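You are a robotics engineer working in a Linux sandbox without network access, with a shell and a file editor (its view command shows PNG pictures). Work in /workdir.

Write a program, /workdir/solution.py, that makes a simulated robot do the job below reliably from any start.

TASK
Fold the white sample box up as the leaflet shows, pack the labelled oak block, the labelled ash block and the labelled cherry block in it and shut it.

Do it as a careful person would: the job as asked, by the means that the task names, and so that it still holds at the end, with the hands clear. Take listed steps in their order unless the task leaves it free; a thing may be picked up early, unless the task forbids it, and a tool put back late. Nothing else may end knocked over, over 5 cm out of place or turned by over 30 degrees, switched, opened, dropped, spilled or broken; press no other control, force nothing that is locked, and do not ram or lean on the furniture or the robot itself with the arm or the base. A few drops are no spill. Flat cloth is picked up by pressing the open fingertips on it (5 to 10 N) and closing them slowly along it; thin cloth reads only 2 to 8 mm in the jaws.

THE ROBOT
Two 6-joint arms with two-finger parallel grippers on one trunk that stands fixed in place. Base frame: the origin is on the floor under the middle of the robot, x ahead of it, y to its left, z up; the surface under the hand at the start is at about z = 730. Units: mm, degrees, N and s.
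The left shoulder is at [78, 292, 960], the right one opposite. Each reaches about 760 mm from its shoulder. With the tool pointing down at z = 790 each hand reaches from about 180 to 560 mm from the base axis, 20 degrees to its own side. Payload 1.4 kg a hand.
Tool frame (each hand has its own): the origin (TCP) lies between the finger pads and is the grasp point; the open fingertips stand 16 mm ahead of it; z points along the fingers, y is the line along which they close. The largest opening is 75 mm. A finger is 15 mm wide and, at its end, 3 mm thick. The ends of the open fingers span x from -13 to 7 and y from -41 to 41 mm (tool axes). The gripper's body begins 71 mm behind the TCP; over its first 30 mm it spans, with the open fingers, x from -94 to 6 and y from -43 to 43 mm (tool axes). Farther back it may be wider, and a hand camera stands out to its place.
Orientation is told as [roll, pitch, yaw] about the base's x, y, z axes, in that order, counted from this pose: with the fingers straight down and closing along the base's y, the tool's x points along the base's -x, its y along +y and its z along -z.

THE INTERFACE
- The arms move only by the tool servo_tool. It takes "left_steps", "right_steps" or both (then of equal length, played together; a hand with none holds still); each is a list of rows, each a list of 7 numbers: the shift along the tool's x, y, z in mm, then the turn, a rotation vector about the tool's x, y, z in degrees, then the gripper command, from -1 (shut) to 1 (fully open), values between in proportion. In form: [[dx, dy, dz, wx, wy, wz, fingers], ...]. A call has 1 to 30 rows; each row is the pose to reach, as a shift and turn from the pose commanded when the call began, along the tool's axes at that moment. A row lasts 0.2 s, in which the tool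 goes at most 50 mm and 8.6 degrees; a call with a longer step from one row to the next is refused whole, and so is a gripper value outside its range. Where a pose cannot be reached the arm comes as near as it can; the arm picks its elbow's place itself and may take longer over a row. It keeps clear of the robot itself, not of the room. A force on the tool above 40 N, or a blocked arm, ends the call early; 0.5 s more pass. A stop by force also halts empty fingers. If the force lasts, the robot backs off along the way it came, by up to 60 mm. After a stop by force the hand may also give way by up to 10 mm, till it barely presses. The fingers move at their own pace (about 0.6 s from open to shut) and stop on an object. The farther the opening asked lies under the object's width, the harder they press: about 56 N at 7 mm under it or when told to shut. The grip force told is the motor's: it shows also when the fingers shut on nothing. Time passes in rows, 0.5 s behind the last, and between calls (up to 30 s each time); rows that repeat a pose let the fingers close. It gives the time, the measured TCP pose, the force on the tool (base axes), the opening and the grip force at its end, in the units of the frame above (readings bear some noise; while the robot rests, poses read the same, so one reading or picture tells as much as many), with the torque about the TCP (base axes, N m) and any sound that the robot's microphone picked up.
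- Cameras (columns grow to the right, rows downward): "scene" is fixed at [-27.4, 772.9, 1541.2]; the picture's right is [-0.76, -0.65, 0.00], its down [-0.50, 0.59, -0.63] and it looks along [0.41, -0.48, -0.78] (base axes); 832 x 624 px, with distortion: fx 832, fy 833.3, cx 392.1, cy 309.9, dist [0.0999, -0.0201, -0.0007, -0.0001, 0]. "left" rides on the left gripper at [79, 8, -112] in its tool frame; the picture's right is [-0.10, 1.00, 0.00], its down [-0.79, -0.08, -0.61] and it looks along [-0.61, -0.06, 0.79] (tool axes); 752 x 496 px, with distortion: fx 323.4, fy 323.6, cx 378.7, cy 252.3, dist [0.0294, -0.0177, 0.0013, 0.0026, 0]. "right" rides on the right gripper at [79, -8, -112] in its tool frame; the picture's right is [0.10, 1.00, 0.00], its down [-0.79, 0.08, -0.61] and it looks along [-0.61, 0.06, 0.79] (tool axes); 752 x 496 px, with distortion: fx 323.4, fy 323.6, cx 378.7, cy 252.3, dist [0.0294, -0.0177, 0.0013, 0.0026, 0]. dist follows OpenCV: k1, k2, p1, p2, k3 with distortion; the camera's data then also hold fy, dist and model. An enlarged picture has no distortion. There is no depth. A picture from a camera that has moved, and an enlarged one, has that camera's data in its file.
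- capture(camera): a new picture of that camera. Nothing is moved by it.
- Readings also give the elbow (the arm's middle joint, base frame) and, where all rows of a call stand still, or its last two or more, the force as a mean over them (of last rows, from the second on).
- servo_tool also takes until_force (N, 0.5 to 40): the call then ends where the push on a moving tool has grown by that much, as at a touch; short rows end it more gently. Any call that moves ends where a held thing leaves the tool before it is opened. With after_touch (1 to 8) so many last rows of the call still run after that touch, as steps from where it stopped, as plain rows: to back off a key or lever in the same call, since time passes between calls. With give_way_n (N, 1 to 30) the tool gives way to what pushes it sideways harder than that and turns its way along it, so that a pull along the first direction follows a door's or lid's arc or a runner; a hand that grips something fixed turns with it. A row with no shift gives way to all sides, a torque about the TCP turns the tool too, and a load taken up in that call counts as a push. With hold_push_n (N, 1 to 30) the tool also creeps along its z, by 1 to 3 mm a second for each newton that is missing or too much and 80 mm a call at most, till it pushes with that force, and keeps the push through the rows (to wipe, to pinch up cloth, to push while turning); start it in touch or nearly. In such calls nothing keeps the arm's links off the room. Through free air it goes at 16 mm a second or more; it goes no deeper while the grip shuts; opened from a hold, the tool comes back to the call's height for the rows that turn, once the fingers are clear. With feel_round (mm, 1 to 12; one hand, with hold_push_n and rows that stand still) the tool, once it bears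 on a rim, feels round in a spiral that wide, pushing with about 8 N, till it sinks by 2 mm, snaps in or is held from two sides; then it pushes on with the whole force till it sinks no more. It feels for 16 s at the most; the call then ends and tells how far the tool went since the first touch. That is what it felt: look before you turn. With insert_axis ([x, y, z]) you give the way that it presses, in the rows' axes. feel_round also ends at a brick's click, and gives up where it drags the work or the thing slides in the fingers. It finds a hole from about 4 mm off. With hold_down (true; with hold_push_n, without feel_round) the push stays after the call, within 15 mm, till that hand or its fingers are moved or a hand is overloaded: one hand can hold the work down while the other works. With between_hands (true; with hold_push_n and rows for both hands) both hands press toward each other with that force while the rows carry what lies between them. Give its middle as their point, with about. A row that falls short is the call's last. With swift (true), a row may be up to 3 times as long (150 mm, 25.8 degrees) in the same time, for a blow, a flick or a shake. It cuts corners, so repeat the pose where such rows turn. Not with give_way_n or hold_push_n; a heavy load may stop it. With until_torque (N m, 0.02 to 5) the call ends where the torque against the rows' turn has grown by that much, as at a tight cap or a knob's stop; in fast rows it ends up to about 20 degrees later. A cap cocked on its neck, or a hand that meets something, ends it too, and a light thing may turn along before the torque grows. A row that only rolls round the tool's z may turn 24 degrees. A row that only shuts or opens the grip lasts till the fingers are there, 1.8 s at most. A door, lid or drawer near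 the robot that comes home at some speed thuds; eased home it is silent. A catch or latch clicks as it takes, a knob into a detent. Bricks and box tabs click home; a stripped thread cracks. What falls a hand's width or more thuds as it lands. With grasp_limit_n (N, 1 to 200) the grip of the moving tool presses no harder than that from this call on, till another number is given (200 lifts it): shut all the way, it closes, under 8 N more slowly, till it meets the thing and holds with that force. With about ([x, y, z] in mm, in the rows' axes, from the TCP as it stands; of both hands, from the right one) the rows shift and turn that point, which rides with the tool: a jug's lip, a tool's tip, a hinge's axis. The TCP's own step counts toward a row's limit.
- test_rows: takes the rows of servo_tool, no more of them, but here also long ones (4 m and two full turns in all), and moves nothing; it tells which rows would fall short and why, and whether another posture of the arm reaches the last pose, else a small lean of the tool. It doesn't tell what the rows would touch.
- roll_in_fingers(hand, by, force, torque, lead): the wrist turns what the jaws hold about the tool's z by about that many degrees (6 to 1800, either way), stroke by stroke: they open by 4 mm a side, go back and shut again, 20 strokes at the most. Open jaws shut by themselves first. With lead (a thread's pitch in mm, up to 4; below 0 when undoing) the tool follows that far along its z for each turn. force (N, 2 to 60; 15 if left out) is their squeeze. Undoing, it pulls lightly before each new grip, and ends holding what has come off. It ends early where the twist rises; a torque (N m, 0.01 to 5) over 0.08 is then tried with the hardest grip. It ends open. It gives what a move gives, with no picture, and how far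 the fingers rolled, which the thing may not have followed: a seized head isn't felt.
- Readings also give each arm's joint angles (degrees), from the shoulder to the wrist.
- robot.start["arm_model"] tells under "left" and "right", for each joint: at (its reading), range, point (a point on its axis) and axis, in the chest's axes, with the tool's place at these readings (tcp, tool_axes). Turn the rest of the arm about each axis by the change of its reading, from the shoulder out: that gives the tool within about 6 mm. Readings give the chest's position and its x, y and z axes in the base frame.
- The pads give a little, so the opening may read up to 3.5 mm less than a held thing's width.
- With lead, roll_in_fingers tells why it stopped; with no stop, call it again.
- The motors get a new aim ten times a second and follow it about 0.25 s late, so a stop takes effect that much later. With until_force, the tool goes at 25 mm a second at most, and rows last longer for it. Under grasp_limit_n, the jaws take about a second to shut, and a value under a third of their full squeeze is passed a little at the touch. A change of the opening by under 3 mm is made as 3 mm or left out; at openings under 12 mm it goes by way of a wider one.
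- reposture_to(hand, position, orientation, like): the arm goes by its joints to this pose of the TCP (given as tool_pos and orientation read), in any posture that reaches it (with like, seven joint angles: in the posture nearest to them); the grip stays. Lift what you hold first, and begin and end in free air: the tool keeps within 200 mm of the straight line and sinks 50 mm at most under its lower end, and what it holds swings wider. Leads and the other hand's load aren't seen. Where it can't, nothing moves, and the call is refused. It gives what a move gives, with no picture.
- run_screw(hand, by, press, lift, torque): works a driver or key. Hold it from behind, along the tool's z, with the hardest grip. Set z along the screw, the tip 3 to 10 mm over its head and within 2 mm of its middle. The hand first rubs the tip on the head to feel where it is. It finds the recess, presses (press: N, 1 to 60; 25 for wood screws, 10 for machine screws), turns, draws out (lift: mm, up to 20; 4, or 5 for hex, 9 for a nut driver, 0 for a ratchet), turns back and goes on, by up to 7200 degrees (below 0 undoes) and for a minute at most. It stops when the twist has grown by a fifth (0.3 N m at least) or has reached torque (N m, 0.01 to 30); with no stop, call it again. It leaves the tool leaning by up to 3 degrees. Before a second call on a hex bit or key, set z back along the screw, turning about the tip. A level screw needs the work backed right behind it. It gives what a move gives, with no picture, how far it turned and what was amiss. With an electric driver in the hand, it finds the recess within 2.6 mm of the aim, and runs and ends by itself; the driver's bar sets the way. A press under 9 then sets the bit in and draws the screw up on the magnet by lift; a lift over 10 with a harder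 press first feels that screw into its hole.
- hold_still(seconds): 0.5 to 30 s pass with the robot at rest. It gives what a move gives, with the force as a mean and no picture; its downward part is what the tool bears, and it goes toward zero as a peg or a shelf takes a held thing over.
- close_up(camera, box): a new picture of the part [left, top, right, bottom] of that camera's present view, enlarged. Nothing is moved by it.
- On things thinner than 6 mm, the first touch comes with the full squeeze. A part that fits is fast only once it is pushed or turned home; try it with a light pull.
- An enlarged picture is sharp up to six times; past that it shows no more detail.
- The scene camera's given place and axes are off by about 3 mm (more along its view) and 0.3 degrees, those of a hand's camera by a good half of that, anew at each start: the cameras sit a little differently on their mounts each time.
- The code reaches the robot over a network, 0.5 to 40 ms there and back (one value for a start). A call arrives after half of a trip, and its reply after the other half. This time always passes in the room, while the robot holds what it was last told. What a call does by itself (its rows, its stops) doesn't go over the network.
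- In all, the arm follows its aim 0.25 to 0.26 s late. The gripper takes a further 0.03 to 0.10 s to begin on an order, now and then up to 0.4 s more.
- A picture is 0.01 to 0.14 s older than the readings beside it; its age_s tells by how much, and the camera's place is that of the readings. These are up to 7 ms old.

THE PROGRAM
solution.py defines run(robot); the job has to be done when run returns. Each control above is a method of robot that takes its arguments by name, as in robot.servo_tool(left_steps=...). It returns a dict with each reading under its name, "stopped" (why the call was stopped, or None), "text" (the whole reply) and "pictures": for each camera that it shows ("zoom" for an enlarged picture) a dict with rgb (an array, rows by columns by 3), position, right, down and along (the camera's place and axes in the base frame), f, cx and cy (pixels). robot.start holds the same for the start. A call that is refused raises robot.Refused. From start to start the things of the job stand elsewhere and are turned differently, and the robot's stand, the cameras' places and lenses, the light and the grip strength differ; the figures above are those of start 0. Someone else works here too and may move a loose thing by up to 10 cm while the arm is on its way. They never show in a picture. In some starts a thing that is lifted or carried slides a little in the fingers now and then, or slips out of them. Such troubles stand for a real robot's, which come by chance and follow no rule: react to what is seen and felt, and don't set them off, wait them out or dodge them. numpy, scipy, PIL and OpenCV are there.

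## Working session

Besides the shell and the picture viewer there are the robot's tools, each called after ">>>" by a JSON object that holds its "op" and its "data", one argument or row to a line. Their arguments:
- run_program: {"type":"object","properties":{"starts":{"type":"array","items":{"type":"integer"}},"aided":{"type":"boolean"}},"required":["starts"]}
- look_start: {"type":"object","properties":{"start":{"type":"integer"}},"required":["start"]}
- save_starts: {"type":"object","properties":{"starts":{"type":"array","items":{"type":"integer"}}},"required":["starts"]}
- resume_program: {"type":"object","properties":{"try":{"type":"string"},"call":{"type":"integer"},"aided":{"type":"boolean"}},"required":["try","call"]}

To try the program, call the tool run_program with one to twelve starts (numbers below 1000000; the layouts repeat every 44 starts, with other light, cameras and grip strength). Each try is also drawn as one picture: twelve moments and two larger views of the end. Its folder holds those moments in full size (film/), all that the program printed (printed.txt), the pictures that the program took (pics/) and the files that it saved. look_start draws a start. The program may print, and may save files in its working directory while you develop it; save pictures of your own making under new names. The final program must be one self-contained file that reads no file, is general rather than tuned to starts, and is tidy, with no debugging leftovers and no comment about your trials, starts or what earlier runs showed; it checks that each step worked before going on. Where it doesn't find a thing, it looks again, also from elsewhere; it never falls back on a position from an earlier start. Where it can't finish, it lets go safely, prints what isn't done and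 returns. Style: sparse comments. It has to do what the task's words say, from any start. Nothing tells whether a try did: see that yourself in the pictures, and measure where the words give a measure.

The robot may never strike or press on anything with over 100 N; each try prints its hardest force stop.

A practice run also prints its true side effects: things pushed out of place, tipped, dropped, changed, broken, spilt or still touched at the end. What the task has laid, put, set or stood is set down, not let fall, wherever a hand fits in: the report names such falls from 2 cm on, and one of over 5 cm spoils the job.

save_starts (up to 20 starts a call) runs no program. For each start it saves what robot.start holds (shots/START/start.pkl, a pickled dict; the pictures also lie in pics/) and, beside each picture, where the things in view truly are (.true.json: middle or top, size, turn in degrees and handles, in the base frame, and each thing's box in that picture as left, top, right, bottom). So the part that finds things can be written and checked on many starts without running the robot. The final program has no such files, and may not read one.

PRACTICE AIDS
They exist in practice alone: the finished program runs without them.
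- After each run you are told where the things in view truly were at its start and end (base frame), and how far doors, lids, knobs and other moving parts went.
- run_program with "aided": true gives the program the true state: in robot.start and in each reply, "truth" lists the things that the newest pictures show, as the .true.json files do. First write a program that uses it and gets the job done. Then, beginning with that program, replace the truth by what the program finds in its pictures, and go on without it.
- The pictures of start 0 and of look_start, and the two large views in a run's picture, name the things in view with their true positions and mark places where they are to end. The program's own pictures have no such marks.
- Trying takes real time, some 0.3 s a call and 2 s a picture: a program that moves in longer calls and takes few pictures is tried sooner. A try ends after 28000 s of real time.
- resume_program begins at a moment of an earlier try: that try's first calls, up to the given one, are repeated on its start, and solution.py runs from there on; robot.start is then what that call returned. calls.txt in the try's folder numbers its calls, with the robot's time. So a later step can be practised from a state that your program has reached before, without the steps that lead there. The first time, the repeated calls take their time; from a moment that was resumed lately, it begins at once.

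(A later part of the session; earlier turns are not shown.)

```bash
cd /workdir; cat src/cell.py src/pack.py; cat src/dbg.py
```

```text
# ---------------------------------------------------------------- looking

class Cell:
    """The robot, and what is known of the things before it."""

    def __init__(self, robot):
        self.robot, self.reply, self.heard = robot, robot.start, ''
        self.box, self.angles, self.locked = flat_pose(400, 170, 0), dict.fromkeys(CREASES, 0.0), set()
        self.mount_errors = {name: np.zeros(6) for name in MOUNT}
        self.obstacles, self.table_edge = {}, 0.0
        self.chosen, self.failures = None, Counter()
        self.arms = {hand: Arm(self, hand) for hand in ('left', 'right')}

    def other(self, arm):
        return self.arms['left' if arm.hand == 'right' else 'right']

    def card(self, names=PANELS, above=8.0):
        return apply(self.box, card_points(self.angles, names, above))

    def order(self, control, **arguments):
        self.reply = getattr(self.robot, control)(**arguments)
        self.heard += self.reply.get('heard') or ''
        return self.reply

    def wait(self, seconds=0.5):
        self.order('hold_still', seconds=seconds)

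    def look(self, name):
        return View(self, name, self.robot.capture(camera=name)['pictures'][name])

    def zoom(self):
        scene = self.robot.start['pictures']['scene']
        local = apply(inv(camera_pose(scene)), self.card(above=-9)[:-1])
        pixels = local[:, :2] / local[:, 2:] * scene['f'] + (scene['cx'], scene['cy'])
        part = np.clip([pixels.min(0) - 45, pixels.max(0) + 45], 0, scene['rgb'].shape[1::-1]).astype(int)
        return View(self, 'scene', self.robot.close_up(camera='scene', box=part.ravel().tolist())['pictures']['zoom'])


def in_sight(cameras, points):
    """For each place of a hand's camera, the share of the points that the gripper leaves in its picture."""
    local = (points - cameras[:, None, :3, 3]) @ cameras[:, :3, :3]
    x, y = np.moveaxis(local[..., :2] / np.maximum(local[..., 2:], 1), -1, 0)
    return ((np.abs(x) < 1.08) & (y > -0.73) & (y < 0.9 * np.maximum(0, np.abs(x) - 0.35) - 0.2)).mean(1)


def lookouts(arm, middle, distances, slants, count=4000):
    """Places of the arm's camera that have the middle in the upper half of the picture."""
    low, high = (-180, slants[0], -180, -28, distances[0]), (180, slants[1], 180, -20, distances[1])
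    draws = np.random.default_rng(len(arm.cell.failures)).uniform(low, high, (count, 5))
    rays = Rotation.from_euler('ZYZ', draws[:, :3] + (0, 180, 0), degrees=True)
    cameras = np.tile(np.eye(4), (count, 1, 1))
    cameras[:, :3, :3] = (rays * Rotation.from_euler('X', draws[:, 3:4], degrees=True)).as_matrix()
    cameras[:, :3, 3] = middle - draws[:, 4:] * rays.apply(UP)
    return cameras


def go_look(cell, arm, points, earlier=(), distances=(270, 400), slants=(15, 50), focus=None):
    """Takes the arm's camera to where it sees these points, in a posture unlike those of earlier views."""
    focus, other, now = points if focus is None else focus, cell.other(arm), arm.goal() @ arm.mount
    middle = (points.min(0) + points.max(0) + 2 * focus.mean(0)) / 4
    cameras = np.r_[[now], lookouts(arm, middle, distances, slants)]
    q, slack = arm.kin.inverse(cameras @ inv(arm.mount))
    rays = cameras[:, :3, 3] - middle
    distance = np.linalg.norm(rays, axis=1)
    merit = 20 * in_sight(cameras, points) + 20 * in_sight(cameras, focus) - np.abs(q - arm.q).max(1) / 25 - distance / 50
    merit += np.minimum(rays[:, 1] * (1 if arm.hand == 'left' else -1), 60) / 25
    merit[0] += 3 if distances[0] < distance[0] < distances[1] + 30 and rays[0, 2] > distance[0] * cos(slants[1] + 3) else -99
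    if len(earlier):
        merit += np.minimum(cdist(q, np.array(earlier)).min(1), 80) / 4
    best = np.argsort(-merit)
    best = best[slack[best] > 6][:300]
    poses = cameras[best] @ inv(arm.mount)
    centres = balls(arm, poses, 75.0)
    margin = np.min([room(cell, arm, poses, 75.0) + 10, apart(centres, cell.card()), centres[:, TIPS, 2].min(1) - TABLE - 55,
                     between(centres, bulk(other)) - 10], 0)
    for i in best[margin > 25][:4]:
        with suppress(Trouble):
            return travel(cell, arm, cameras[i] @ inv(arm.mount)) if i else None


def check(cell, *worked):
    """Looks at the box with all cameras, and again from elsewhere while they leave doubt."""
    box, angles, views, tries = cell.box, dict(cell.angles), [], []
    shown = {name for crease in worked for name in family(crease)}
    for again in range(4):
        points = cell.card(above=-9)[:-1:6]
        for arm in cell.arms.values():
            go_look(cell, arm, points, [view.q for view in views if view.arm is arm], focus=cell.card(shown or PANELS, -9)[:-1:3])
        cell.wait()
        views = views[-3:] + [cell.look('left'), cell.look('right'), cell.zoom() if again < 2 else cell.look('scene')]
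        fit = track(cell, views, worked)
        report(cell, views, worked, fit.doubts)  #D
        if fit.share > 0.6 and again or fit.share > 0.7 and all(fit.doubts[name] < 3 or name == 'inner' for name in worked):
            return
        if fit.share < 0.6:
            cell.box, cell.angles = box, dict(angles)
        tries.append(fit)
    fit = max(tries, key=lambda fit: fit.share)
    if fit.share < 0.45:
        raise Trouble('the box is not to be seen')
    cell.box, cell.angles = fit.box, fit.angles


def glance(cell, arm):
    """Just before a hand touches the box: whether it is still there, and just where as seen from this hand."""
    cell.wait()
    last, views = cell.box, [cell.look(arm.hand), cell.look('scene')]
    locate(cell, views)
    if np.any(np.greater(gap(last, cell.box), (7, 2.5))):
        raise Trouble('the box has moved')
    cell.box = last
    refine(cell, views[:1], (3, 2, 1.5), {name: 2.0 for name in CREASES if cell.angles[name] > 3}, shift=2.0)
    glanced(cell, views, last)  #D


def calibrate(cell):
    """Finds the flat blank, and learns from views of it how the arms' readings and the cameras' places are off."""
    views = [cell.look('scene')]
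    cell.box = search(views, lambda eye: box_edges(flat_pose(400, 170, 0), cell.angles, eye), flat_pose(400, 170, 0), 220, 60, 12)[0]
    refine(cell, views, (12, 8, 5, 3, 2), {}, True)
    sights, points = [cell.look(hand) for hand in cell.arms], cell.card(above=-9)[:-1:6]
    for view in sights:
        register(cell, views, view)
    sights = [views[0], *sights]
    frame, score = find_leaflet(sights)
    cell.obstacles['leaflet'] = leaflet_block(T(p=(-25, 0, 0)) @ frame, 240) if score > 20 else leaflet_block(flat_pose(530, 0, 0), 900)
    postures = {arm: [arm.q] for arm in cell.arms.values()}
    for _ in range(7):
        for arm, earlier in postures.items():
            go_look(cell, arm, points, earlier, (200, 330), (10, 55))
            earlier.append(arm.q)
        cell.wait()
        for hand in cell.arms:
            register(cell, views, cell.look(hand))
    for view in sights:
        view.locate()
    frame, score = find_leaflet(sights)
    if score > 20:
        cell.obstacles['leaflet'] = leaflet_block(frame)
    calibrated(cell, views, frame, score)  #D
    enough = all(sum(view.arm is arm for view in views) >= 4 for arm in postures)
    return sights + views[-6:] if enough and support(cell, [cell.look('scene')])[1] > 0.72 else None


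def scout(cell, arm, spot, earlier=(), radius=130):
    """The blocks that this hand's camera sees from above the spot."""
    ring = np.arange(0, 360, 20)
    go_look(cell, arm, spot + radius * np.c_[cos(ring), sin(ring), 0 * ring], earlier, (280, 420), (0, 28 + 6 * len(earlier)))
    cell.wait()
    return blocks_in(cell, cell.look(arm.hand), spot, radius + 110)


def blocks_in(cell, view, spot, span):
    board, *corners = cell.obstacles['board']
    blocks = []
    for block in find_blocks(view, spot, span, TABLE + BOARD[2] + BLOCK[2]):
        ray = apply(block.pose, (LABEL_PLACE, 0, BLOCK[2] / 2)) - view.eye
        drop = 0 if outside(apply(inv(board), block.pose[:3, 3]), *corners) < 0 else BOARD[2] - CARD / 2
        blocks.append(block._replace(pose=T(p=-drop * ray / ray[2]) @ block.pose))
    spotted(cell, view, blocks)  #D
    return blocks


def find_board(cell, views):
    """The board lies under the row of blocks."""
    arm, earlier = cell.arms['right'], []
    blocks = max((blocks_in(cell, view, vec(450, -180, TABLE), 320) for view in views), key=len)
    for place in [(450, -200), (300, -280), (600, -200), (450, -380), (450, -50), (450, -200)]:
        spot = np.mean([block.pose[:3, 3] for block in blocks], 0) if blocks else vec(*place, TABLE + 30)
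        blocks = scout(cell, arm, spot, earlier)
        earlier.append(arm.q)
        if len(blocks) >= 3:
            break
    if not blocks:
        raise Trouble('the blocks are not to be seen')
    middle = np.median([block.pose[:3, 3] for block in blocks], 0)
    yaw = np.median([wrap(yaw_of(inv(blocks[0].pose) @ block.pose), 180) for block in blocks]) + yaw_of(blocks[0].pose)
    return flat_pose(*middle[:2], yaw), -BOARD / 2 * (1, 1, 2), vec(*BOARD[:2] / 2, BOARD[2] + BLOCK[2])


def survey(cell):
    # Till the board is found, it may lie anywhere.
    cell.obstacles['board'] = flat_pose(0, 0, 0), vec(-2000, -2000, -99), vec(2000, 2000, 35)
    for _ in range(3):
        views = calibrate(cell)
        if views:
            break
        for arm in cell.arms.values():
            arm.offset[:] = 0
            park(cell, arm)
        cell.wait()
    else:
        raise Trouble('the blank is not to be seen')
    cell.obstacles['board'] = find_board(cell, views[:3])
    cell.table_edge = find_table_edge(cell, views)
    note('board', cell.obstacles['board'][0][:2, 3], round(yaw_of(cell.obstacles['board'][0])), 'edge', cell.table_edge)  #D
    check(cell)

# ---------------------------------------------------------------- packing

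PLACES = (53.0, -53.0, 0.0)
GRASP_HEIGHT = 2.5


def block_grasp(flip, lean, along=0.0):
    """The tool's pose in the block's axes: jaws across it, leaning along it."""
    return placed((along, 0, GRASP_HEIGHT - BLOCK[2] / 2), leaning(90 - 90 * flip, flip * lean), sole(flip * lean))


def place_of(u):
    return flat_pose(u, 2, 90, CARD + BLOCK[2] / 2)


class Put(Work):
    """Stands for setting the blocks down in the box."""

    def __init__(self, cell, arm, flip, lean):
        super().__init__(cell, arm, flip, lean)
        self.grasp = block_grasp(flip, lean)

    def outline(self):
        return [lifted(Aim(place_of(u) @ self.grasp, opening=46.0), height) for u in PLACES[:2] for height in (40, 75)]


def ferry(start, end, count=7):
    """Level poses from above one place of a block to above another."""
    turn, heights = wrap(yaw_of(end) - yaw_of(start)), np.linspace(start[2, 3] + 60, end[2, 3] + 72, count)
    return [flat_pose(*(start[:2, 3] + (end[:2, 3] - start[:2, 3]) * share), yaw_of(start) + turn * share, max(height, TABLE + 84))
            for share, height in zip(np.linspace(0, 1, count), heights)]


def plan_ferry(cell, arm, block, goal):
    """The best way to take the block to the goal: its room, the block's poses on the way, and the grasp."""
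    options, card, dice = [], cell.card(), np.random.default_rng(cell.failures.total())
    for start in (block.pose, block.pose @ flat_pose(0, 0, 180, 0)):
        way = np.array([start, *ferry(start, goal), goal])
        for flip, lean, along in product((1, -1), range(-48, 49, 12), (0, -25, 25)):
            grasp = block_grasp(flip, lean, along)
            poses = way @ grasp
            margin = room(cell, arm, poses, 60.0, at_block=True).min()
            if margin > 0:
                margin = min(margin, 2 * apart(balls(arm, poses, 46.0), card).min() + 20)
            merit = 16 + capped(margin) - abs(lean) / 5 - abs(along) / 4 + dice.uniform(0, 5 * cell.failures.total())
            options.append((margin - 3 if margin < 3 else merit, way, grasp))
    return max(options, key=lambda option: option[0])


def sight_block(cell, arm, block):
    """Where the block lies as seen from the hand that hovers over it."""
    cell.wait()
    seen = blocks_in(cell, cell.look(arm.hand), block.pose[:3, 3], 90)
    label = apply(block.pose, (LABEL_PLACE, 0, 0))
    for other in seen:
        if np.linalg.norm(apply(other.pose, (LABEL_PLACE, 0, 0)) - label) < 22:
            turn = wrap(yaw_of(other.pose) - yaw_of(block.pose), 180)
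            if abs(turn) < 8:
                return T(p=apply(other.pose, (LABEL_PLACE, 0, 0)) - label) @ about(label, UP * turn)
    raise Trouble('a block has moved')


class Hand(Work):
    """Handles a block; its aims are in base axes."""

    def frame(self):
        return T(p=UP * self.arm.floor)

    def holding(self):
        return abs(self.arm.read('opening') - BLOCK[1]) < 5

    def set_down(self, aim):
        self.stand(aim, 4)
        self.arm.laden, loose = False, aim._replace(opening=self.arm.read('opening') + 8)
        self.go(aim)
        self.go(loose, hold=2)
        self.go(lifted(loose, 75), step=12)


def pack_block(cell, arm, block, way, grasp):
    hand, pick = Hand(cell, arm), Aim(way[0] @ grasp, opening=66.0)
    bring(cell, arm, lifted(pick, 60), *[Aim(pose @ grasp, opening=66.0) for pose in way])
    pick = moved(sight_block(cell, arm, block), pick)
    hand.go(lifted(pick, 22), ease=True)
    arm.settle()
    hand.touch(lifted(pick, -GRASP_HEIGHT), 6)
    hand.go(pick, step=3, hold=1)
    arm.grip(0.0, hold=2, grasp_limit_n=40)
    note('   held', arm.read('opening'), arm.read('grasp_force'))  #D
    if not hand.holding():
        raise Trouble('the block is not in the jaws')
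    pick, arm.laden = pick._replace(opening=0.0), True
    *over, put = [Aim(pose @ grasp, opening=0.0) for pose in way[1:]]
    try:
        hand.go(lifted(pick, 20), *over, ease=True)
        arm.settle()
        peek(cell, arm.hand)  #D
        if not hand.holding():
            raise Trouble('the block has slipped out')
        hand.set_down(put)
    except Trouble:
        if arm.laden and hand.holding():
            hand.go(Aim(raised(arm.pose(), 85)), over[0])
            hand.set_down(pick)
        raise


def plan_relay(cell, arm, block, goal):
    """The best way to a free place on the table, from where a new grasp takes the block to the goal."""
    options, card = [(-99.0, None, None)], cell.card(above=-9)
    for y, x in product(range(-40, -350, -60), (400, 340, 460)):
        place = flat_pose(x, y, yaw_of(goal), TABLE + BLOCK[2] / 2)
        corners = apply(place, [(u, v, 0) for u in (-55, 0, 55) for v in (-45, 45)])
        margins = [outside(apply(inv(frame), corners), low, high).min() for frame, low, high in cell.obstacles.values()]
        if min(*margins, cdist(corners, card).min() - 30, corners[:, 0].min() - cell.table_edge) > 20:
            score, way, grasp = plan_ferry(cell, arm, block, place)
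            if score > 0 and options[-1][0] < 30:
                options.append((min(score, plan_ferry(cell, arm, block._replace(pose=place), goal)[0]), way, grasp))
    return max(options, key=lambda option: option[0])


def handier(cell, arm, block, others, goal):
    """The shift on the board after which the block is easiest to take to the goal."""
    board, ways = cell.obstacles['board'][0], []
    for u, v in product((-42, 0, 42), (-72, -36, 0, 36, 72)):
        way = board[:3, :3] @ (u, v, 0)
        there = block._replace(pose=T(p=way) @ block.pose)
        free = all(abs(apply(inv(other.pose), there.pose[:3, 3])[1]) > 66 for other in others)
        if (u or v) and free and np.all(np.abs(apply(inv(board), there.pose[:3, 3])[:2]) < BOARD[:2] / 2 - 20):
            ways.append((plan_ferry(cell, arm, there, goal)[0] - np.hypot(u, v) / 12, way))
    if not ways:
        raise Trouble('a block is out of reach')
    return max(ways, key=lambda option: option[0])[1]


def drag_block(cell, arm, block, way):
    """Draws a block that lies too far to be grasped nearer, under two fingertips; they slip if they lean far."""
    options = []
    for u, v, heading, lean, opening in product((-32, -16, 0, 16, 32), (-9, 0, 9), range(-180, 180, 15), range(0, 61, 5), (50.0, 16.0)):
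        if np.all(np.abs((u, v)) + np.abs((sin(heading), cos(heading))) * opening / 2 < (47, 13)):
            pose = block.pose @ placed((u, v, BLOCK[2] / 2), leaning(heading, lean), sole(lean))
            merit = opening / 10 - lean / 6 - 1.5 * max(0, lean - 38) - abs(u) / 16 - abs(v) / 5
            options.append((merit, Aim(pose, NONE, sole(lean), opening)))
    merits, aims = zip(*options)
    stack = stacked(aims)
    margin = np.min([room(cell, arm, T(p=shift) @ stack.pose, stack.opening, at_block=True)
                     for shift in (35 * UP, NONE, way, way + 35 * UP)], 0)
    aim = aims[np.argmax(merits + np.minimum(margin, 12) + 4 * np.minimum(margin, 3))]
    note('   drag', aim.pose[:3, 2], aim.opening, apply(inv(block.pose) @ aim.pose, aim.at))  #D
    bring(cell, arm, lifted(aim, 35))
    hand, aim = Hand(cell, arm), moved(sight_block(cell, arm, block), aim)
    hand.touch(aim, 5)
    end = moved(T(p=way), aim)
    hand.go(pressing(end, 5, 2.5 * unit(way)), step=10, hold=1)
    hand.step_off(end, 35)


def take_stock(cell):
    """The blocks in the box and those elsewhere; looks farther afield till all are found."""
    box, board = cell.box[:3, 3], cell.obstacles['board'][0][:3, 3]
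    left, right = cell.arms.values()
    blocks, earlier = [], []
    for arm, spot, radius in [(right, box, 90), (right, board, 130), (left, box, 90), (right, (box + board) / 2, 130),
                              (right, board, 200), (right, box, 90), (left, apply(cell.box, (0, 150, 0)), 200)]:
        other = cell.other(arm)
        if apart(bulk(other), spot + np.outer((50, 150, 250), UP)) < 110:
            park(cell, other)
        blocks = distinct(blocks + scout(cell, arm, spot + 20 * UP, earlier[2:], radius))
        earlier.append(arm.q)
        if len(blocks) >= len(BLOCKS):
            break
    inside = [np.abs(apply(inv(cell.box), block.pose[:3, 3])[:2]).max() < 75 for block in blocks]
    return [b for b, x in zip(blocks, inside) if x], [b for b, x in zip(blocks, inside) if not x]


def free_place(cell, packed):
    """Where across the box the next block goes: in the middle of the widest gap, or at its outer end."""
    spans = sorted((u.min(), u.max()) for block in packed
                   for u in [apply(inv(cell.box) @ block.pose, [(x, y, 0) for x in (-55, 55) for y in (-21, 21)])[:, 0]])
    ends = [-85.0, *np.ravel(spans), 85.0]
    low, high = max(zip(ends[::2], ends[1::2]), key=lambda pair: pair[1] - pair[0])
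    return PLACES[0] if high == 85 and low < 24 else PLACES[1] if low == -85 and high > -24 else (low + high) / 2, high - low


def pack(cell):
    arm = cell.arms['right']
    packing = Job(cell, [Put(cell, arm, flip, lean) for flip in (1, -1) for lean in (12, 24)])
    cell.failures.clear()
    arrange(cell, Both(packing, Shutting(cell)), 4.0)
    for _ in range(16):
        checkpoint(cell)  #D
        packed, loose = take_stock(cell)
        if len(packed) >= len(BLOCKS):
            return
        if not loose:
            continue
        u, width = free_place(cell, packed)
        if width < BLOCK[1] + 8:
            block = max(packed, key=lambda block: abs(wrap(yaw_of(inv(cell.box) @ block.pose) - 90, 180))
                        + np.abs(apply(inv(cell.box), block.pose[:3, 3])[0] - PLACES).min())
            loose, (u, width) = [block], free_place(cell, [other for other in packed if other is not block])
        loose.sort(key=lambda block: list(BLOCKS).index(block.name))
        goal = cell.box @ place_of(u)
        plans = [(block, *plan_ferry(cell, arm, block, goal)) for block in loose]
        block, score, way, grasp = max(plans, key=lambda plan: min(plan[1], 18))
        note('pack', len(packed), len(loose), block.name, round(score), 'u %.0f' % u, grasp[:3, 2], grasp[:3, 3])  #D
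        if score < 0:
            score, way, grasp = plan_relay(cell, arm, block, goal)
            note('  relay', round(score), score > 0 and way[-1][:3, 3])  #D
        if score >= 0:
            cell.failures[block.name] += not attempt(cell, lambda: pack_block(cell, arm, block, way, grasp))
        else:
            shift = handier(cell, arm, block, [other for other in loose if other is not block], goal)
            note('  shift', shift)  #D
            attempt(cell, lambda: drag_block(cell, arm, block, shift))
    raise Trouble('%d of the blocks are in the box' % len(packed))

# ---------------------------------------------------------------- dev harness
import pickle, os, time, traceback, resource
np.set_printoptions(suppress=True,linewidth=170,precision=1)
TN={'front wall':'front','wall top':'top','inner wall':'inner','back wall':'back','lid':'lid','lid flap':'tuck'}
for w,t in(('left','-'),('right','+')): TN.update({w+' side':'side'+t,w+' front ear':'front ear'+t,w+' back ear':'back ear'+t,w+' lid wing':'wing'+t})
short=lambda n:n.replace('front ear','fe').replace('back ear','be')
class Spy:
    def __init__(s,robot):
        s.r=robot; s.start=robot.start; s.Refused=robot.Refused; s.log=[]; s.n=0; s.pic=0; s.ang={}; s.said={}; s.box=None; s.pic0=0; s.blocks={}; s.t=0; s.aided='truth' in robot.start; s.ck={}; s.step=0; s.watch=None
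    def __getattr__(s,name):
        def call(**kw):
            r=getattr(s.r,name)(**kw); s.n+=1; s.t=r.get('time',s.t); s.pic+=bool(r.get('pictures'))
            if r.get('pictures'):
                for t in r.get('truth') or []:
                    n=t['name'].replace('white sample box ','')
                    if n in TN: s.ang[TN[n]]=t['now']
                    if n=='white sample box': s.box=t
                    if 'block' in n: s.blocks[n[9:-6]]=t
            d={k:v for k,v in r.items() if k not in('pictures','text')}; d['kind']=name+' '+kw.get('camera',''); d['n']=s.n; d['pic']=s.pic
            d['arms']={h:{k:np.copy(v) for k,v in vars(a).items() if k in('offset','bias','opening','sent','q','side','torque','force')} for h,a in s.cell.arms.items()}
            d['box']=s.cell.box.copy(); d['angles']=dict(s.cell.angles); d['mount']={k:v.copy() for k,v in s.cell.mount_errors.items()}; s.log.append(d)
            if r.get('stopped') or r.get('heard'): note('  !!',(r.get('stopped') or '')[:75],r.get('heard') or '')
            m=re.search(r'.{0,60}(would meet|short by).{0,110}',r.get('text') or '')
            if m: note('  !!',m[0])
            return r
        return call
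SPY=None; LOG=open('log.txt','w'); T0=time.time()
def note(*a): print(SPY.n if SPY else 0,*a,file=LOG,flush=True)
def changes():
    new={n:round(v) for n,v in SPY.ang.items() if abs(v-SPY.said.get(n,0))>1.6}; SPY.said.update(new); b=SPY.box
    bb=b and (*map(round,b['centre'][:2]),round(b['yaw']),b['tilt']); old=SPY.said.get(0,(0,0,0,0)); ch=bb and np.abs(np.subtract(bb,old)).max()>1
    if ch: SPY.said[0]=bb
    return ' '.join(f'{short(n)}={v}' for n,v in new.items())+(' box%s'%(bb,) if ch else '')
def peek(c,cam='scene'):
    c.zoom() if cam=='scene' else c.robot.capture(camera=cam); note('   peek p%d'%SPY.pic,changes())
def told(w,tag,pic=False):
    if pic and SPY.aided: w.cell.zoom() if pic=='scene' else w.cell.robot.capture(camera=w.arm.hand)
    note('  ',tag,'g',w.arm.read('opening'),w.arm.read('grasp_force'),*([np.round(w.tip(),1),np.round(w.tip(-1),1)] if hasattr(w,'tip') else []),('p%d '%SPY.pic+changes()) if pic and SPY.aided else '')
def boxerr(c):
    b=SPY.box
    return np.r_[c.box[:2,3]-b['centre'][:2],yaw_of(c.box)-b['yaw']] if b else np.r_[c.box[:2,3],yaw_of(c.box)]
def report(c,views,worked,doubts):
    f,sh=support(c,views); tb=lambda n:bend_of(SPY.ang,n) if n in SPY.ang and (n!='inner' or 'top' in SPY.ang) else None
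    bad=' '.join(f'{short(n)}:{bend_of(c.angles,n):.0f}/{tb(n):.0f}' for n in CREASES if n!='top' and tb(n) is not None and abs(bend_of(c.angles,n)-tb(n))>5)
    note(f'check p{SPY.pic} t{SPY.t:.0f} sup {f:.0f} {sh:.2f} err',boxerr(c),' '.join(f'{short(n)}~{bend_of(c.angles,n):.1f}+-{doubts[n]:.1f}' for n in worked),'|',changes(),'BAD '+bad if bad else '')
def glanced(c,views,last):
    D=inv(last)@c.box; note('  glance p%d'%SPY.pic,np.r_[D[:2,3],yaw_of(D)],'sup %.0f %.2f'%support(c,views[:1]))
def calibrated(c,views,frame,score):
    note('calibrated',[v.name[0] for v in views].count('l'),[v.name[0] for v in views].count('r'),'err',boxerr(c),'leaflet',frame[:2,3],round(score),'slip',np.round(np.std([v.slip for v in views if v.arm],0),2).tolist(),'min share %.2f'%min(support(c,[v])[1] for v in views))
    for h,a in c.arms.items(): note('  ',h,a.offset,c.mount_errors[h])
def spotted(c,view,blocks):
    def e(b):
        t=min(SPY.blocks.items(),key=lambda t:np.linalg.norm(b.pose[:2,3]-t[1]['centre'][:2]),default=None)
        return (t[0],b.pose[:3,3]-t[1]['centre'],round(wrap(yaw_of(b.pose)-t[1]['yaw']))) if t else (b.pose[:3,3],round(yaw_of(b.pose)))
    note('  blocks p%d'%SPY.pic,*[x for b in blocks for x in (b.name,*e(b),'m%.0f'%b.misfit,';')])
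def tell(c,ch):
    w=ch.work; note('DO',type(w).__name__,getattr(w,'name',''),w.arm.hand,[float(x) for x in w.key[2:]],'score',round(ch.score),*[x for h in ch.holds for x in ('hold',apply(h.pose,h.at)[:2],h.pose[:3,2],h.force[2].round())],'at',np.r_[c.box[:2,3],yaw_of(c.box)].round())
def checkpoint(c):
    SPY.ck[SPY.n]=pickle.dumps(dict(cell={k:v for k,v in vars(c).items() if k not in('robot','arms','failures','chosen')},arms={h:{k:v for k,v in vars(a).items() if k not in('cell','kin','brace')} for h,a in c.arms.items()},step=SPY.step,pic=SPY.pic))
    note('-- ck')
    if LIMIT and SPY.n>LIMIT: raise KeyError('limit')
def stage(c,steps):
    SPY.step=len(STEPS)-STEPS.index(steps[0]); note('==',steps[0][0],'t%.0f'%SPY.t,'cpu%.0f wall%.0f'%(time.process_time(),time.time()-T0)); checkpoint(c)
def begin(robot,steps):
    global SPY
    SPY=Spy(robot)
    if RESUME:
        old=pickle.load(open(f'/workdir/runs/{RESUME[0]}/ck.pkl','rb')); SPY.start=old['start']; SPY.n=RESUME[1]; SPY.ck={k:v for k,v in old['ck'].items() if k<=SPY.n}; st=pickle.loads(old['ck'][SPY.n])
    c=SPY.cell=Cell(SPY)
    if RESUME:
        vars(c).update(st['cell']); steps=steps[RESUME[2] if len(RESUME)>2 else -st['step']:]
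        for h,a in c.arms.items(): vars(a).update(st['arms'][h])
    if STOP: steps=steps[:len(steps)-(len(STEPS)-STOP)]
    return c,steps
def finish(c):
    peek(c); note('END t%.0f cpu%.0f wall%.0f mem%d'%(SPY.t,time.process_time(),time.time()-T0,resource.getrusage(0).ru_maxrss/1000))
_run=run
def run(robot):
    try: _run(robot)
    except Exception: note(traceback.format_exc()); print(traceback.format_exc()[-600:])
    finally:
        pickle.dump(SPY.log,open('log.pkl','wb')); pickle.dump(dict(start=SPY.start,ck=SPY.ck),open('ck.pkl','wb'))
RESUME=None; STOP=0; LIMIT=0
```

```bash
cd /workdir; cat tools/brief.py; for s in 14 26 8 41 20 28; do echo "== $s"; grep -n -i "stopped\|TROUBLE\|force" runs/090_start$s/log.txt | cut -c1-260 | head -14; done
```

```text
# one line per stroke: python3 tools/brief.py run_start [from_call [to_call]]
import sys,re
a=int(sys.argv[2]) if len(sys.argv)>2 else 0; b=int(sys.argv[3]) if len(sys.argv)>3 else 99999
out=[]
for l in open(f'/workdir/runs/{sys.argv[1]}/log.txt'):
    m=re.match(r'(\d+) +(.*)',l.rstrip())
    if not m: out.append('\n'+l.rstrip()[:120]); continue
    n,t=int(m[1]),m[2]
    if not a<=n<=b or re.match('-- ck|glance|touch|level|searched|blocks|left|right|calib',t): continue
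    t=re.sub(r'\s+',' ',t); t=re.sub(r'\.0\b','',t); t=re.sub(r'(\d)\.(?=[ \]])',r'\1',t)
    if t.startswith('DO'): out.append('\n%d '%n+re.sub(r'hold.*at','at',t[3:]).replace(', ',',').replace('left','L').replace('right','R').replace('score ','s').replace('front ear','fe').replace('back ear','be'))
    elif t.startswith('check'): out.append('> '+' '.join(re.findall(r'\S+~-?\d+',t))+(' '+re.search('BAD.*',t)[0] if 'BAD' in t else ''))
    elif re.match('==|carry|slide|pack|END|board',t): out.append('\n%d '%n+t)
    elif t.startswith('peek'): out.append(t[5:])
    elif re.match('!!|TROUBLE',t): out.append(t[:60])
    else: out.append(re.sub(r' box\(.*\)','',re.sub(r'\[.*\] ?| p\d+|g ','',t)).strip()+';')
print(' '.join(out))
== 14
217:693   !! stopped in row 20 (right hand): the held thing left the tool; the commanded click, click
218:694   !! stopped in row 2 (right hand): the held thing left the tool; the commanded  
320:1009   !! stopped in row 3 (right hand): the force on the tool passed its limit at 48 
321:1009 TROUBLE the right arm was stopped
323:1012   !! stopped in row 2 (right hand): the force on the tool passed its limit at 40 
324:1013   !! stopped in row 4 (right hand): the force on the tool passed its limit at 40 
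332:1041   !! stopped in row 2 (right hand): the force on the tool passed its limit at 40 
333:1041 TROUBLE the right arm was stopped
335:1045   !! stopped in row 2 (right hand): the force on the tool passed its limit at 40 
== 26
40:120   !! stopped in row 22 (left hand): the held thing left the tool; the commanded  
41:121   !! stopped in row 7 (left hand): the held thing left the tool; the commanded p 
48:147   !! stopped in row 26 (left hand): the held thing left the tool; the commanded  
87:276   !! stopped in row 26 (left hand): the held thing left the tool; the commanded  
88:277   !! stopped in row 4 (left hand): the held thing left the tool; the commanded p 
95:301   !! stopped in row 10 (left hand): the held thing left the tool; the commanded  
96:302   !! stopped in row 14 (left hand): the held thing left the tool; the commanded  
219:679   !! stopped in row 2 (right hand): the held thing left the tool; the commanded  
221:682   !! stopped in row 2 (right hand): the held thing left the tool; the commanded  
223:685   !! stopped in row 3 (right hand): the held thing left the tool; the commanded  
227:702   !! stopped in row 19 (left hand): the force on the tool passed its limit at 60 
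228:702 TROUBLE the left arm was stopped
243:756   !! stopped in row 1 (right hand): the held thing left the tool; the commanded  
280:870   !! stopped in row 2 (right hand): the held thing left the tool; the commanded  
== 8
64:206   !! stopped in row 27 (left hand): the held thing left the tool; the commanded  
220:720   !! stopped in row 2 (right hand): the held thing left the tool; the commanded  
222:723   !! stopped in row 3 (right hand): the held thing left the tool; the commanded  
227:740   !! stopped in row 6 (right hand): the held thing left the tool; the commanded  
248:792   !! stopped in row 2 (left hand): the force on the tool passed its limit at 40  
249:792 TROUBLE the left arm was stopped
256:816   !! stopped in row 18 (left hand): the held thing left the tool; the commanded  
257:817   !! stopped in row 6 (left hand): the held thing left the tool; the commanded p 
291:921   !! stopped in row 19 (left hand): the held thing left the tool; the commanded  
292:922   !! stopped in row 7 (left hand): the held thing left the tool; the commanded p 
324:1026 TROUBLE a block has moved
== 41
200:614   !! stopped in row 2 (left hand): the force on the tool passed its limit at 40  
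201:614 TROUBLE the left arm was stopped
208:637   !! stopped in row 18 (left hand): the held thing left the tool; the commanded  
250:763   !! stopped in row 12 (left hand): the held thing left the tool; the commanded  
251:764   !! stopped in row 7 (left hand): the held thing left the tool; the commanded p 
252:765   !! stopped in row 6 (left hand): the held thing left the tool; the commanded p 
== 20
59:188   !! stopped in row 24 (left hand): the held thing left the tool; the commanded  
60:189   !! stopped in row 5 (left hand): the held thing left the tool; the commanded p 
67:215   !! stopped in row 26 (left hand): the held thing left the tool; the commanded  
258:795   !! stopped in row 20 (left hand): the held thing left the tool; the commanded  
259:796   !! stopped in row 4 (left hand): the force on the tool passed its limit at 40  
260:796 TROUBLE the left arm was stopped
267:816   !! stopped in row 13 (left hand): the held thing left the tool; the commanded  
== 28
35:109   !! stopped in row 28 (left hand): the held thing left the tool; the commanded  
69:217   !! stopped in row 22 (left hand): the held thing left the tool; the commanded  
333:1034   !! stopped in row 17 (left hand): the force on the tool passed its limit at 40 
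334:1034 TROUBLE the left arm was stopped
336:1036   !! stopped in row 1 (left hand): the held thing left the tool; the commanded p 
342:1058   !! stopped in row 22 (left hand): the held thing left the tool; the commanded  
365:1125   !! stopped in row 21 (left hand): the held thing left the tool; the commanded  
417:1284 TROUBLE a block has moved
426:1300 TROUBLE a block has moved
435:1315 TROUBLE a block has moved
444:1330 TROUBLE a block has moved
453:1345 TROUBLE a block has moved
462:1360 TROUBLE a block has moved
471:1375 TROUBLE a block has moved
```

```bash
cd /workdir; python3 tools/brief.py 090_start14 930 1110; echo ----; python3 tools/brief.py 090_start26 620 780; echo ---; python3 tools/brief.py 090_start8 700 830; echo ---; python3 tools/brief.py 090_start41 560 650; echo ---; python3 tools/brief.py 090_start20 750 830; echo ---; python3 tools/brief.py 090_start28 990 1070
```

```text
held 41.4 33.2; p280 >  
968 pack 1 2 cherry 40 u -53 [ 0.2 0 -1 ] [ 3.5 0 10.6] held 41.4 36.3; p289 >  
1003 pack 2 1 oak 15 u 3 [ 0.4 0 -0.9] [-0.1 0 11 ] !! stopped in row 3 (right hand): the force on the tool pass TROUBLE the right arm was stopped p297 !! stopped in row 2 (right hand): the force on the tool pass !! stopped in row 4 (right hand): the force on the tool pass >  >  
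1035 pack 2 1 oak 17 u 2 [ 0.6 0 -0.8] [-3.7 0 10.6] !! stopped in row 2 (right hand): the force on the tool pass TROUBLE the right arm was stopped p307 !! stopped in row 2 (right hand): the force on the tool pass >  >  
1066 pack 2 1 oak 24 u 2 [ 0.6 0 -0.8] [-3.7 0 10.6] held 41.4 32.4; p317 >  
1105 == shutting the lid t1871 cpu190 wall2328 
1105 Lift L [1,8] s10 at [376 103 -18]
----
wall 2.1 57.9; > side+~82 side-~82 
636 Roll front R [-40,1,20,12] s11 at [398 176 19] step p189 side-=80 front=53 inner=14; step p190 fe-=82 front=62 top=22 side+=81 fe+=83; step p191 fe-=84 front=70 fe+=85; step p192 fe-=87 front=79 top=25 fe+=87; step p193 fe-=90 front=88 top=27 inner=16 fe+=90; step p194 fe-=96 front=91 top=34 inner=21 fe+=96; wipe 0 52 0 p195 inner=28 fe+=98; wipe 0 52 0 p196 top=36 inner=30; wipe 3 52 0 p197 inner=35; wipe 1 52 0.1 p198 top=38 inner=40; wipe 4 48.1 0.4 p199 top=41 inner=50; wipe 2 39.1 0.1 p200 side-=82 top=43 inner=54 fe+=96; wipe 5 34 0.5 p201 fe-=94 top=41 inner=70 side+=83 fe+=94; wipe 2 30.4 1.6 p202 side-=84 inner=82; !! stopped in row 2 (right hand): the held thing left the to wipe 1 26 2.2 p203 fe-=89 front=88 inner=100 side+=85 fe+=89; !! stopped in row 2 (right hand): the held thing left the to wipe 0 22.5 2 p204 side-=86 top=44 inner=111; !! stopped in row 3 (right hand): the held thing left the to wipe 0 18.9 2.3 p205 front=90 inner=121 side+=88; hard 8.5 41.1 p206 side-=88 top=58; held 9 8.9 p209; !! stopped in row 19 (left hand): the force on the tool pass TROUBLE the left arm was stopped p210 top=62 inner=118 !! n: row 4 (row 4: joint 4 at its end (1 is at the shoulder > front~49 inner~107 BAD fe+:84/90 fe-:89/82 
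716 carry left side+ (0, -1, 0) 27 1 wall 2.1 58; > side+~82 side-~83 BAD fe-:87/81 
736 Crease front R [0,1,10,0] s18 at [386 125 9] astride 69.5 0 p223; !! stopped in row 1 (right hand): the held thing left the to grasp 3 51.5 p224 fe-=76 front=36 top=38 inner=27 fe+=76; grasp 3.9 51.8 p225 side-=79 front=47 top=52 inner=0 side+=80 fe+=78; stood r47.6 2.5 43.3 p226 side-=77 fe-=87 front=81 top=12 inner=-2 side+=78 fe+=87; deep r48.6 2.8 19.6 p227 fe-=83 front=68 top=19 fe+=84; bent 4.1 18.3 p228 fe-=76 front=29 top=66 inner=10 fe+=76;
---
wipe 0 52.2 0.1 p201 inner=34 top=28 fe-=96 fe+=96; wipe 0 52.2 0 p202 inner=40; wipe 0 52.2 0 p203 inner=42 top=30; wipe 3 49.2 0.2 p204 inner=50; wipe 1 43.3 0.4 p205 inner=59 top=34 side-=81; wipe 0 35.1 0 p206 inner=63 side+=81; wipe 3 32.2 0.6 p207 inner=72 fe-=94 fe+=94; wipe 6 32.2 1 p208 inner=81 top=32; wipe 3 29.2 0.1 p209 inner=87 side-=83 side+=83; wipe 6 26.6 0.8 p210 inner=94; !! stopped in row 2 (right hand): the held thing left the to wipe 3 23.7 3 p211 inner=112 front=89 top=36 fe-=90 side-=86 fe+=90 side+=86; !! stopped in row 3 (right hand): the held thing left the to wipe 1 19.2 1.4 p212 inner=123 top=43; hard 8.5 51.2 p213 top=57 side-=88 side+=88; held 9.2 7.3 p216 inner=121; !! stopped in row 6 (right hand): the held thing left the to !! click, click ridge 9.2 6.8 p217 inner=100 top=81; presser; loosed 14.4 0.4 p218 inner=91 top=90; open 24.4 0 p219; > front~88 inner~128 BAD inner:129/179 fe+:77/90 
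757 == folding the lid's flaps t1236 cpu111 wall1558 
757 Pinch wing+ L [0,1,0,19] s21 at [370 228 28] pinch 26 12.5; shut 64.4 12.7; top 61 11.5 p225 wing+=35; > wing+~15 BAD wing+:15/35 
778 Nip wing+ L [0,-1,0,0] s27 at [370 228 28] !! stopped in row 2 (left hand): the force on the tool passe TROUBLE the left arm was stopped p231 wing+=57 box(352, 233, 28, 0) > wing+~27 
804 Nip wing+ L [0,-1,0,0] s27 at [362 224 28] !! stopped in row 18 (left hand): the held thing left the to !! stopped in row 6 (left hand): the held thing left the too over 4.1 8.3 p237 wing+=103;
---
held 9.1 4.8 p173 top=64 inner=116; !! click, click ridge 9.5 6.6 p174 side-=89 top=81 inner=99 side+=89; presser; loosed 14.4 0 p175 top=85 inner=94; open 24.3 0.1 p176; > front~88 inner~112 BAD inner:112/179 
580 == folding the lid's flaps t901 cpu48 wall1142 
580 Pinch wing+ L [-30,-1,0,32] s22 at [385 67 18] pinch 26 12.5; shut 63.1 15.1; top 0.4 0.1 p182 wing+=17; > wing+~17 
601 Nip wing+ L [0,-1,0,0] s28 at [386 68 18] !! stopped in row 2 (left hand): the force on the tool passe TROUBLE the left arm was stopped p188 wing+=57 box(381, 73, 19, 0) > wing+~27 
626 Nip wing+ L [0,-1,0,0] s28 at [374 66 19] !! stopped in row 18 (left hand): the held thing left the to over 2.7 9.6 p194 wing+=107;
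---
pinch 26 12.5; shut 61.9 14.9; top 0 4.7 p224 side+=90 wing-=9; > wing-~9 
765 Pinch wing- L [-30,-1,0,32] s25 at [371 223 1] pinch 26 7; shut 63.8 5.9; top 42.6 5.9 p230 wing-=53; > wing-~27 
784 Nip wing- L [-30,-1,0,0] s26 at [372 222 -0] !! stopped in row 20 (left hand): the held thing left the to !! stopped in row 4 (left hand): the force on the tool passe TROUBLE the left arm was stopped p236 wing-=37 box(385, 217, -4, 0) > wing-~36 
806 Nip wing- L [0,-1,0,0] s27 at [375 224 -4] !! stopped in row 13 (left hand): the held thing left the to over 2.1 60 p242 wing-=108; > wing-~61 
830 Pinch tuck L [0,-1,0,32] s26 at [374 227 -4]
---
pinch 26 12.5; shut 67.1 15.6; top 0 0.1 p292 wing-=9; > wing-~7 
1002 Pinch wing- L [-30,-1,0,32] s18 at [343 104 -9] pinch 26 7; shut 67 6.3; top 43.6 4.2 p298 wing-=55; > wing-~27 
1022 Nip wing- L [0,-1,0,0] s27 at [345 102 -10] !! stopped in row 17 (left hand): the force on the tool pass TROUBLE the left arm was stopped p304 wing-=39 box(355, 91, -12, 0) !! stopped in row 1 (left hand): the held thing left the too > wing-~28 
1047 Nip wing- L [-30,-1,0,0] s23 at [350 100 -12] !! stopped in row 22 (left hand): the held thing left the to over 2 60.2 p310 wing-=107;
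```

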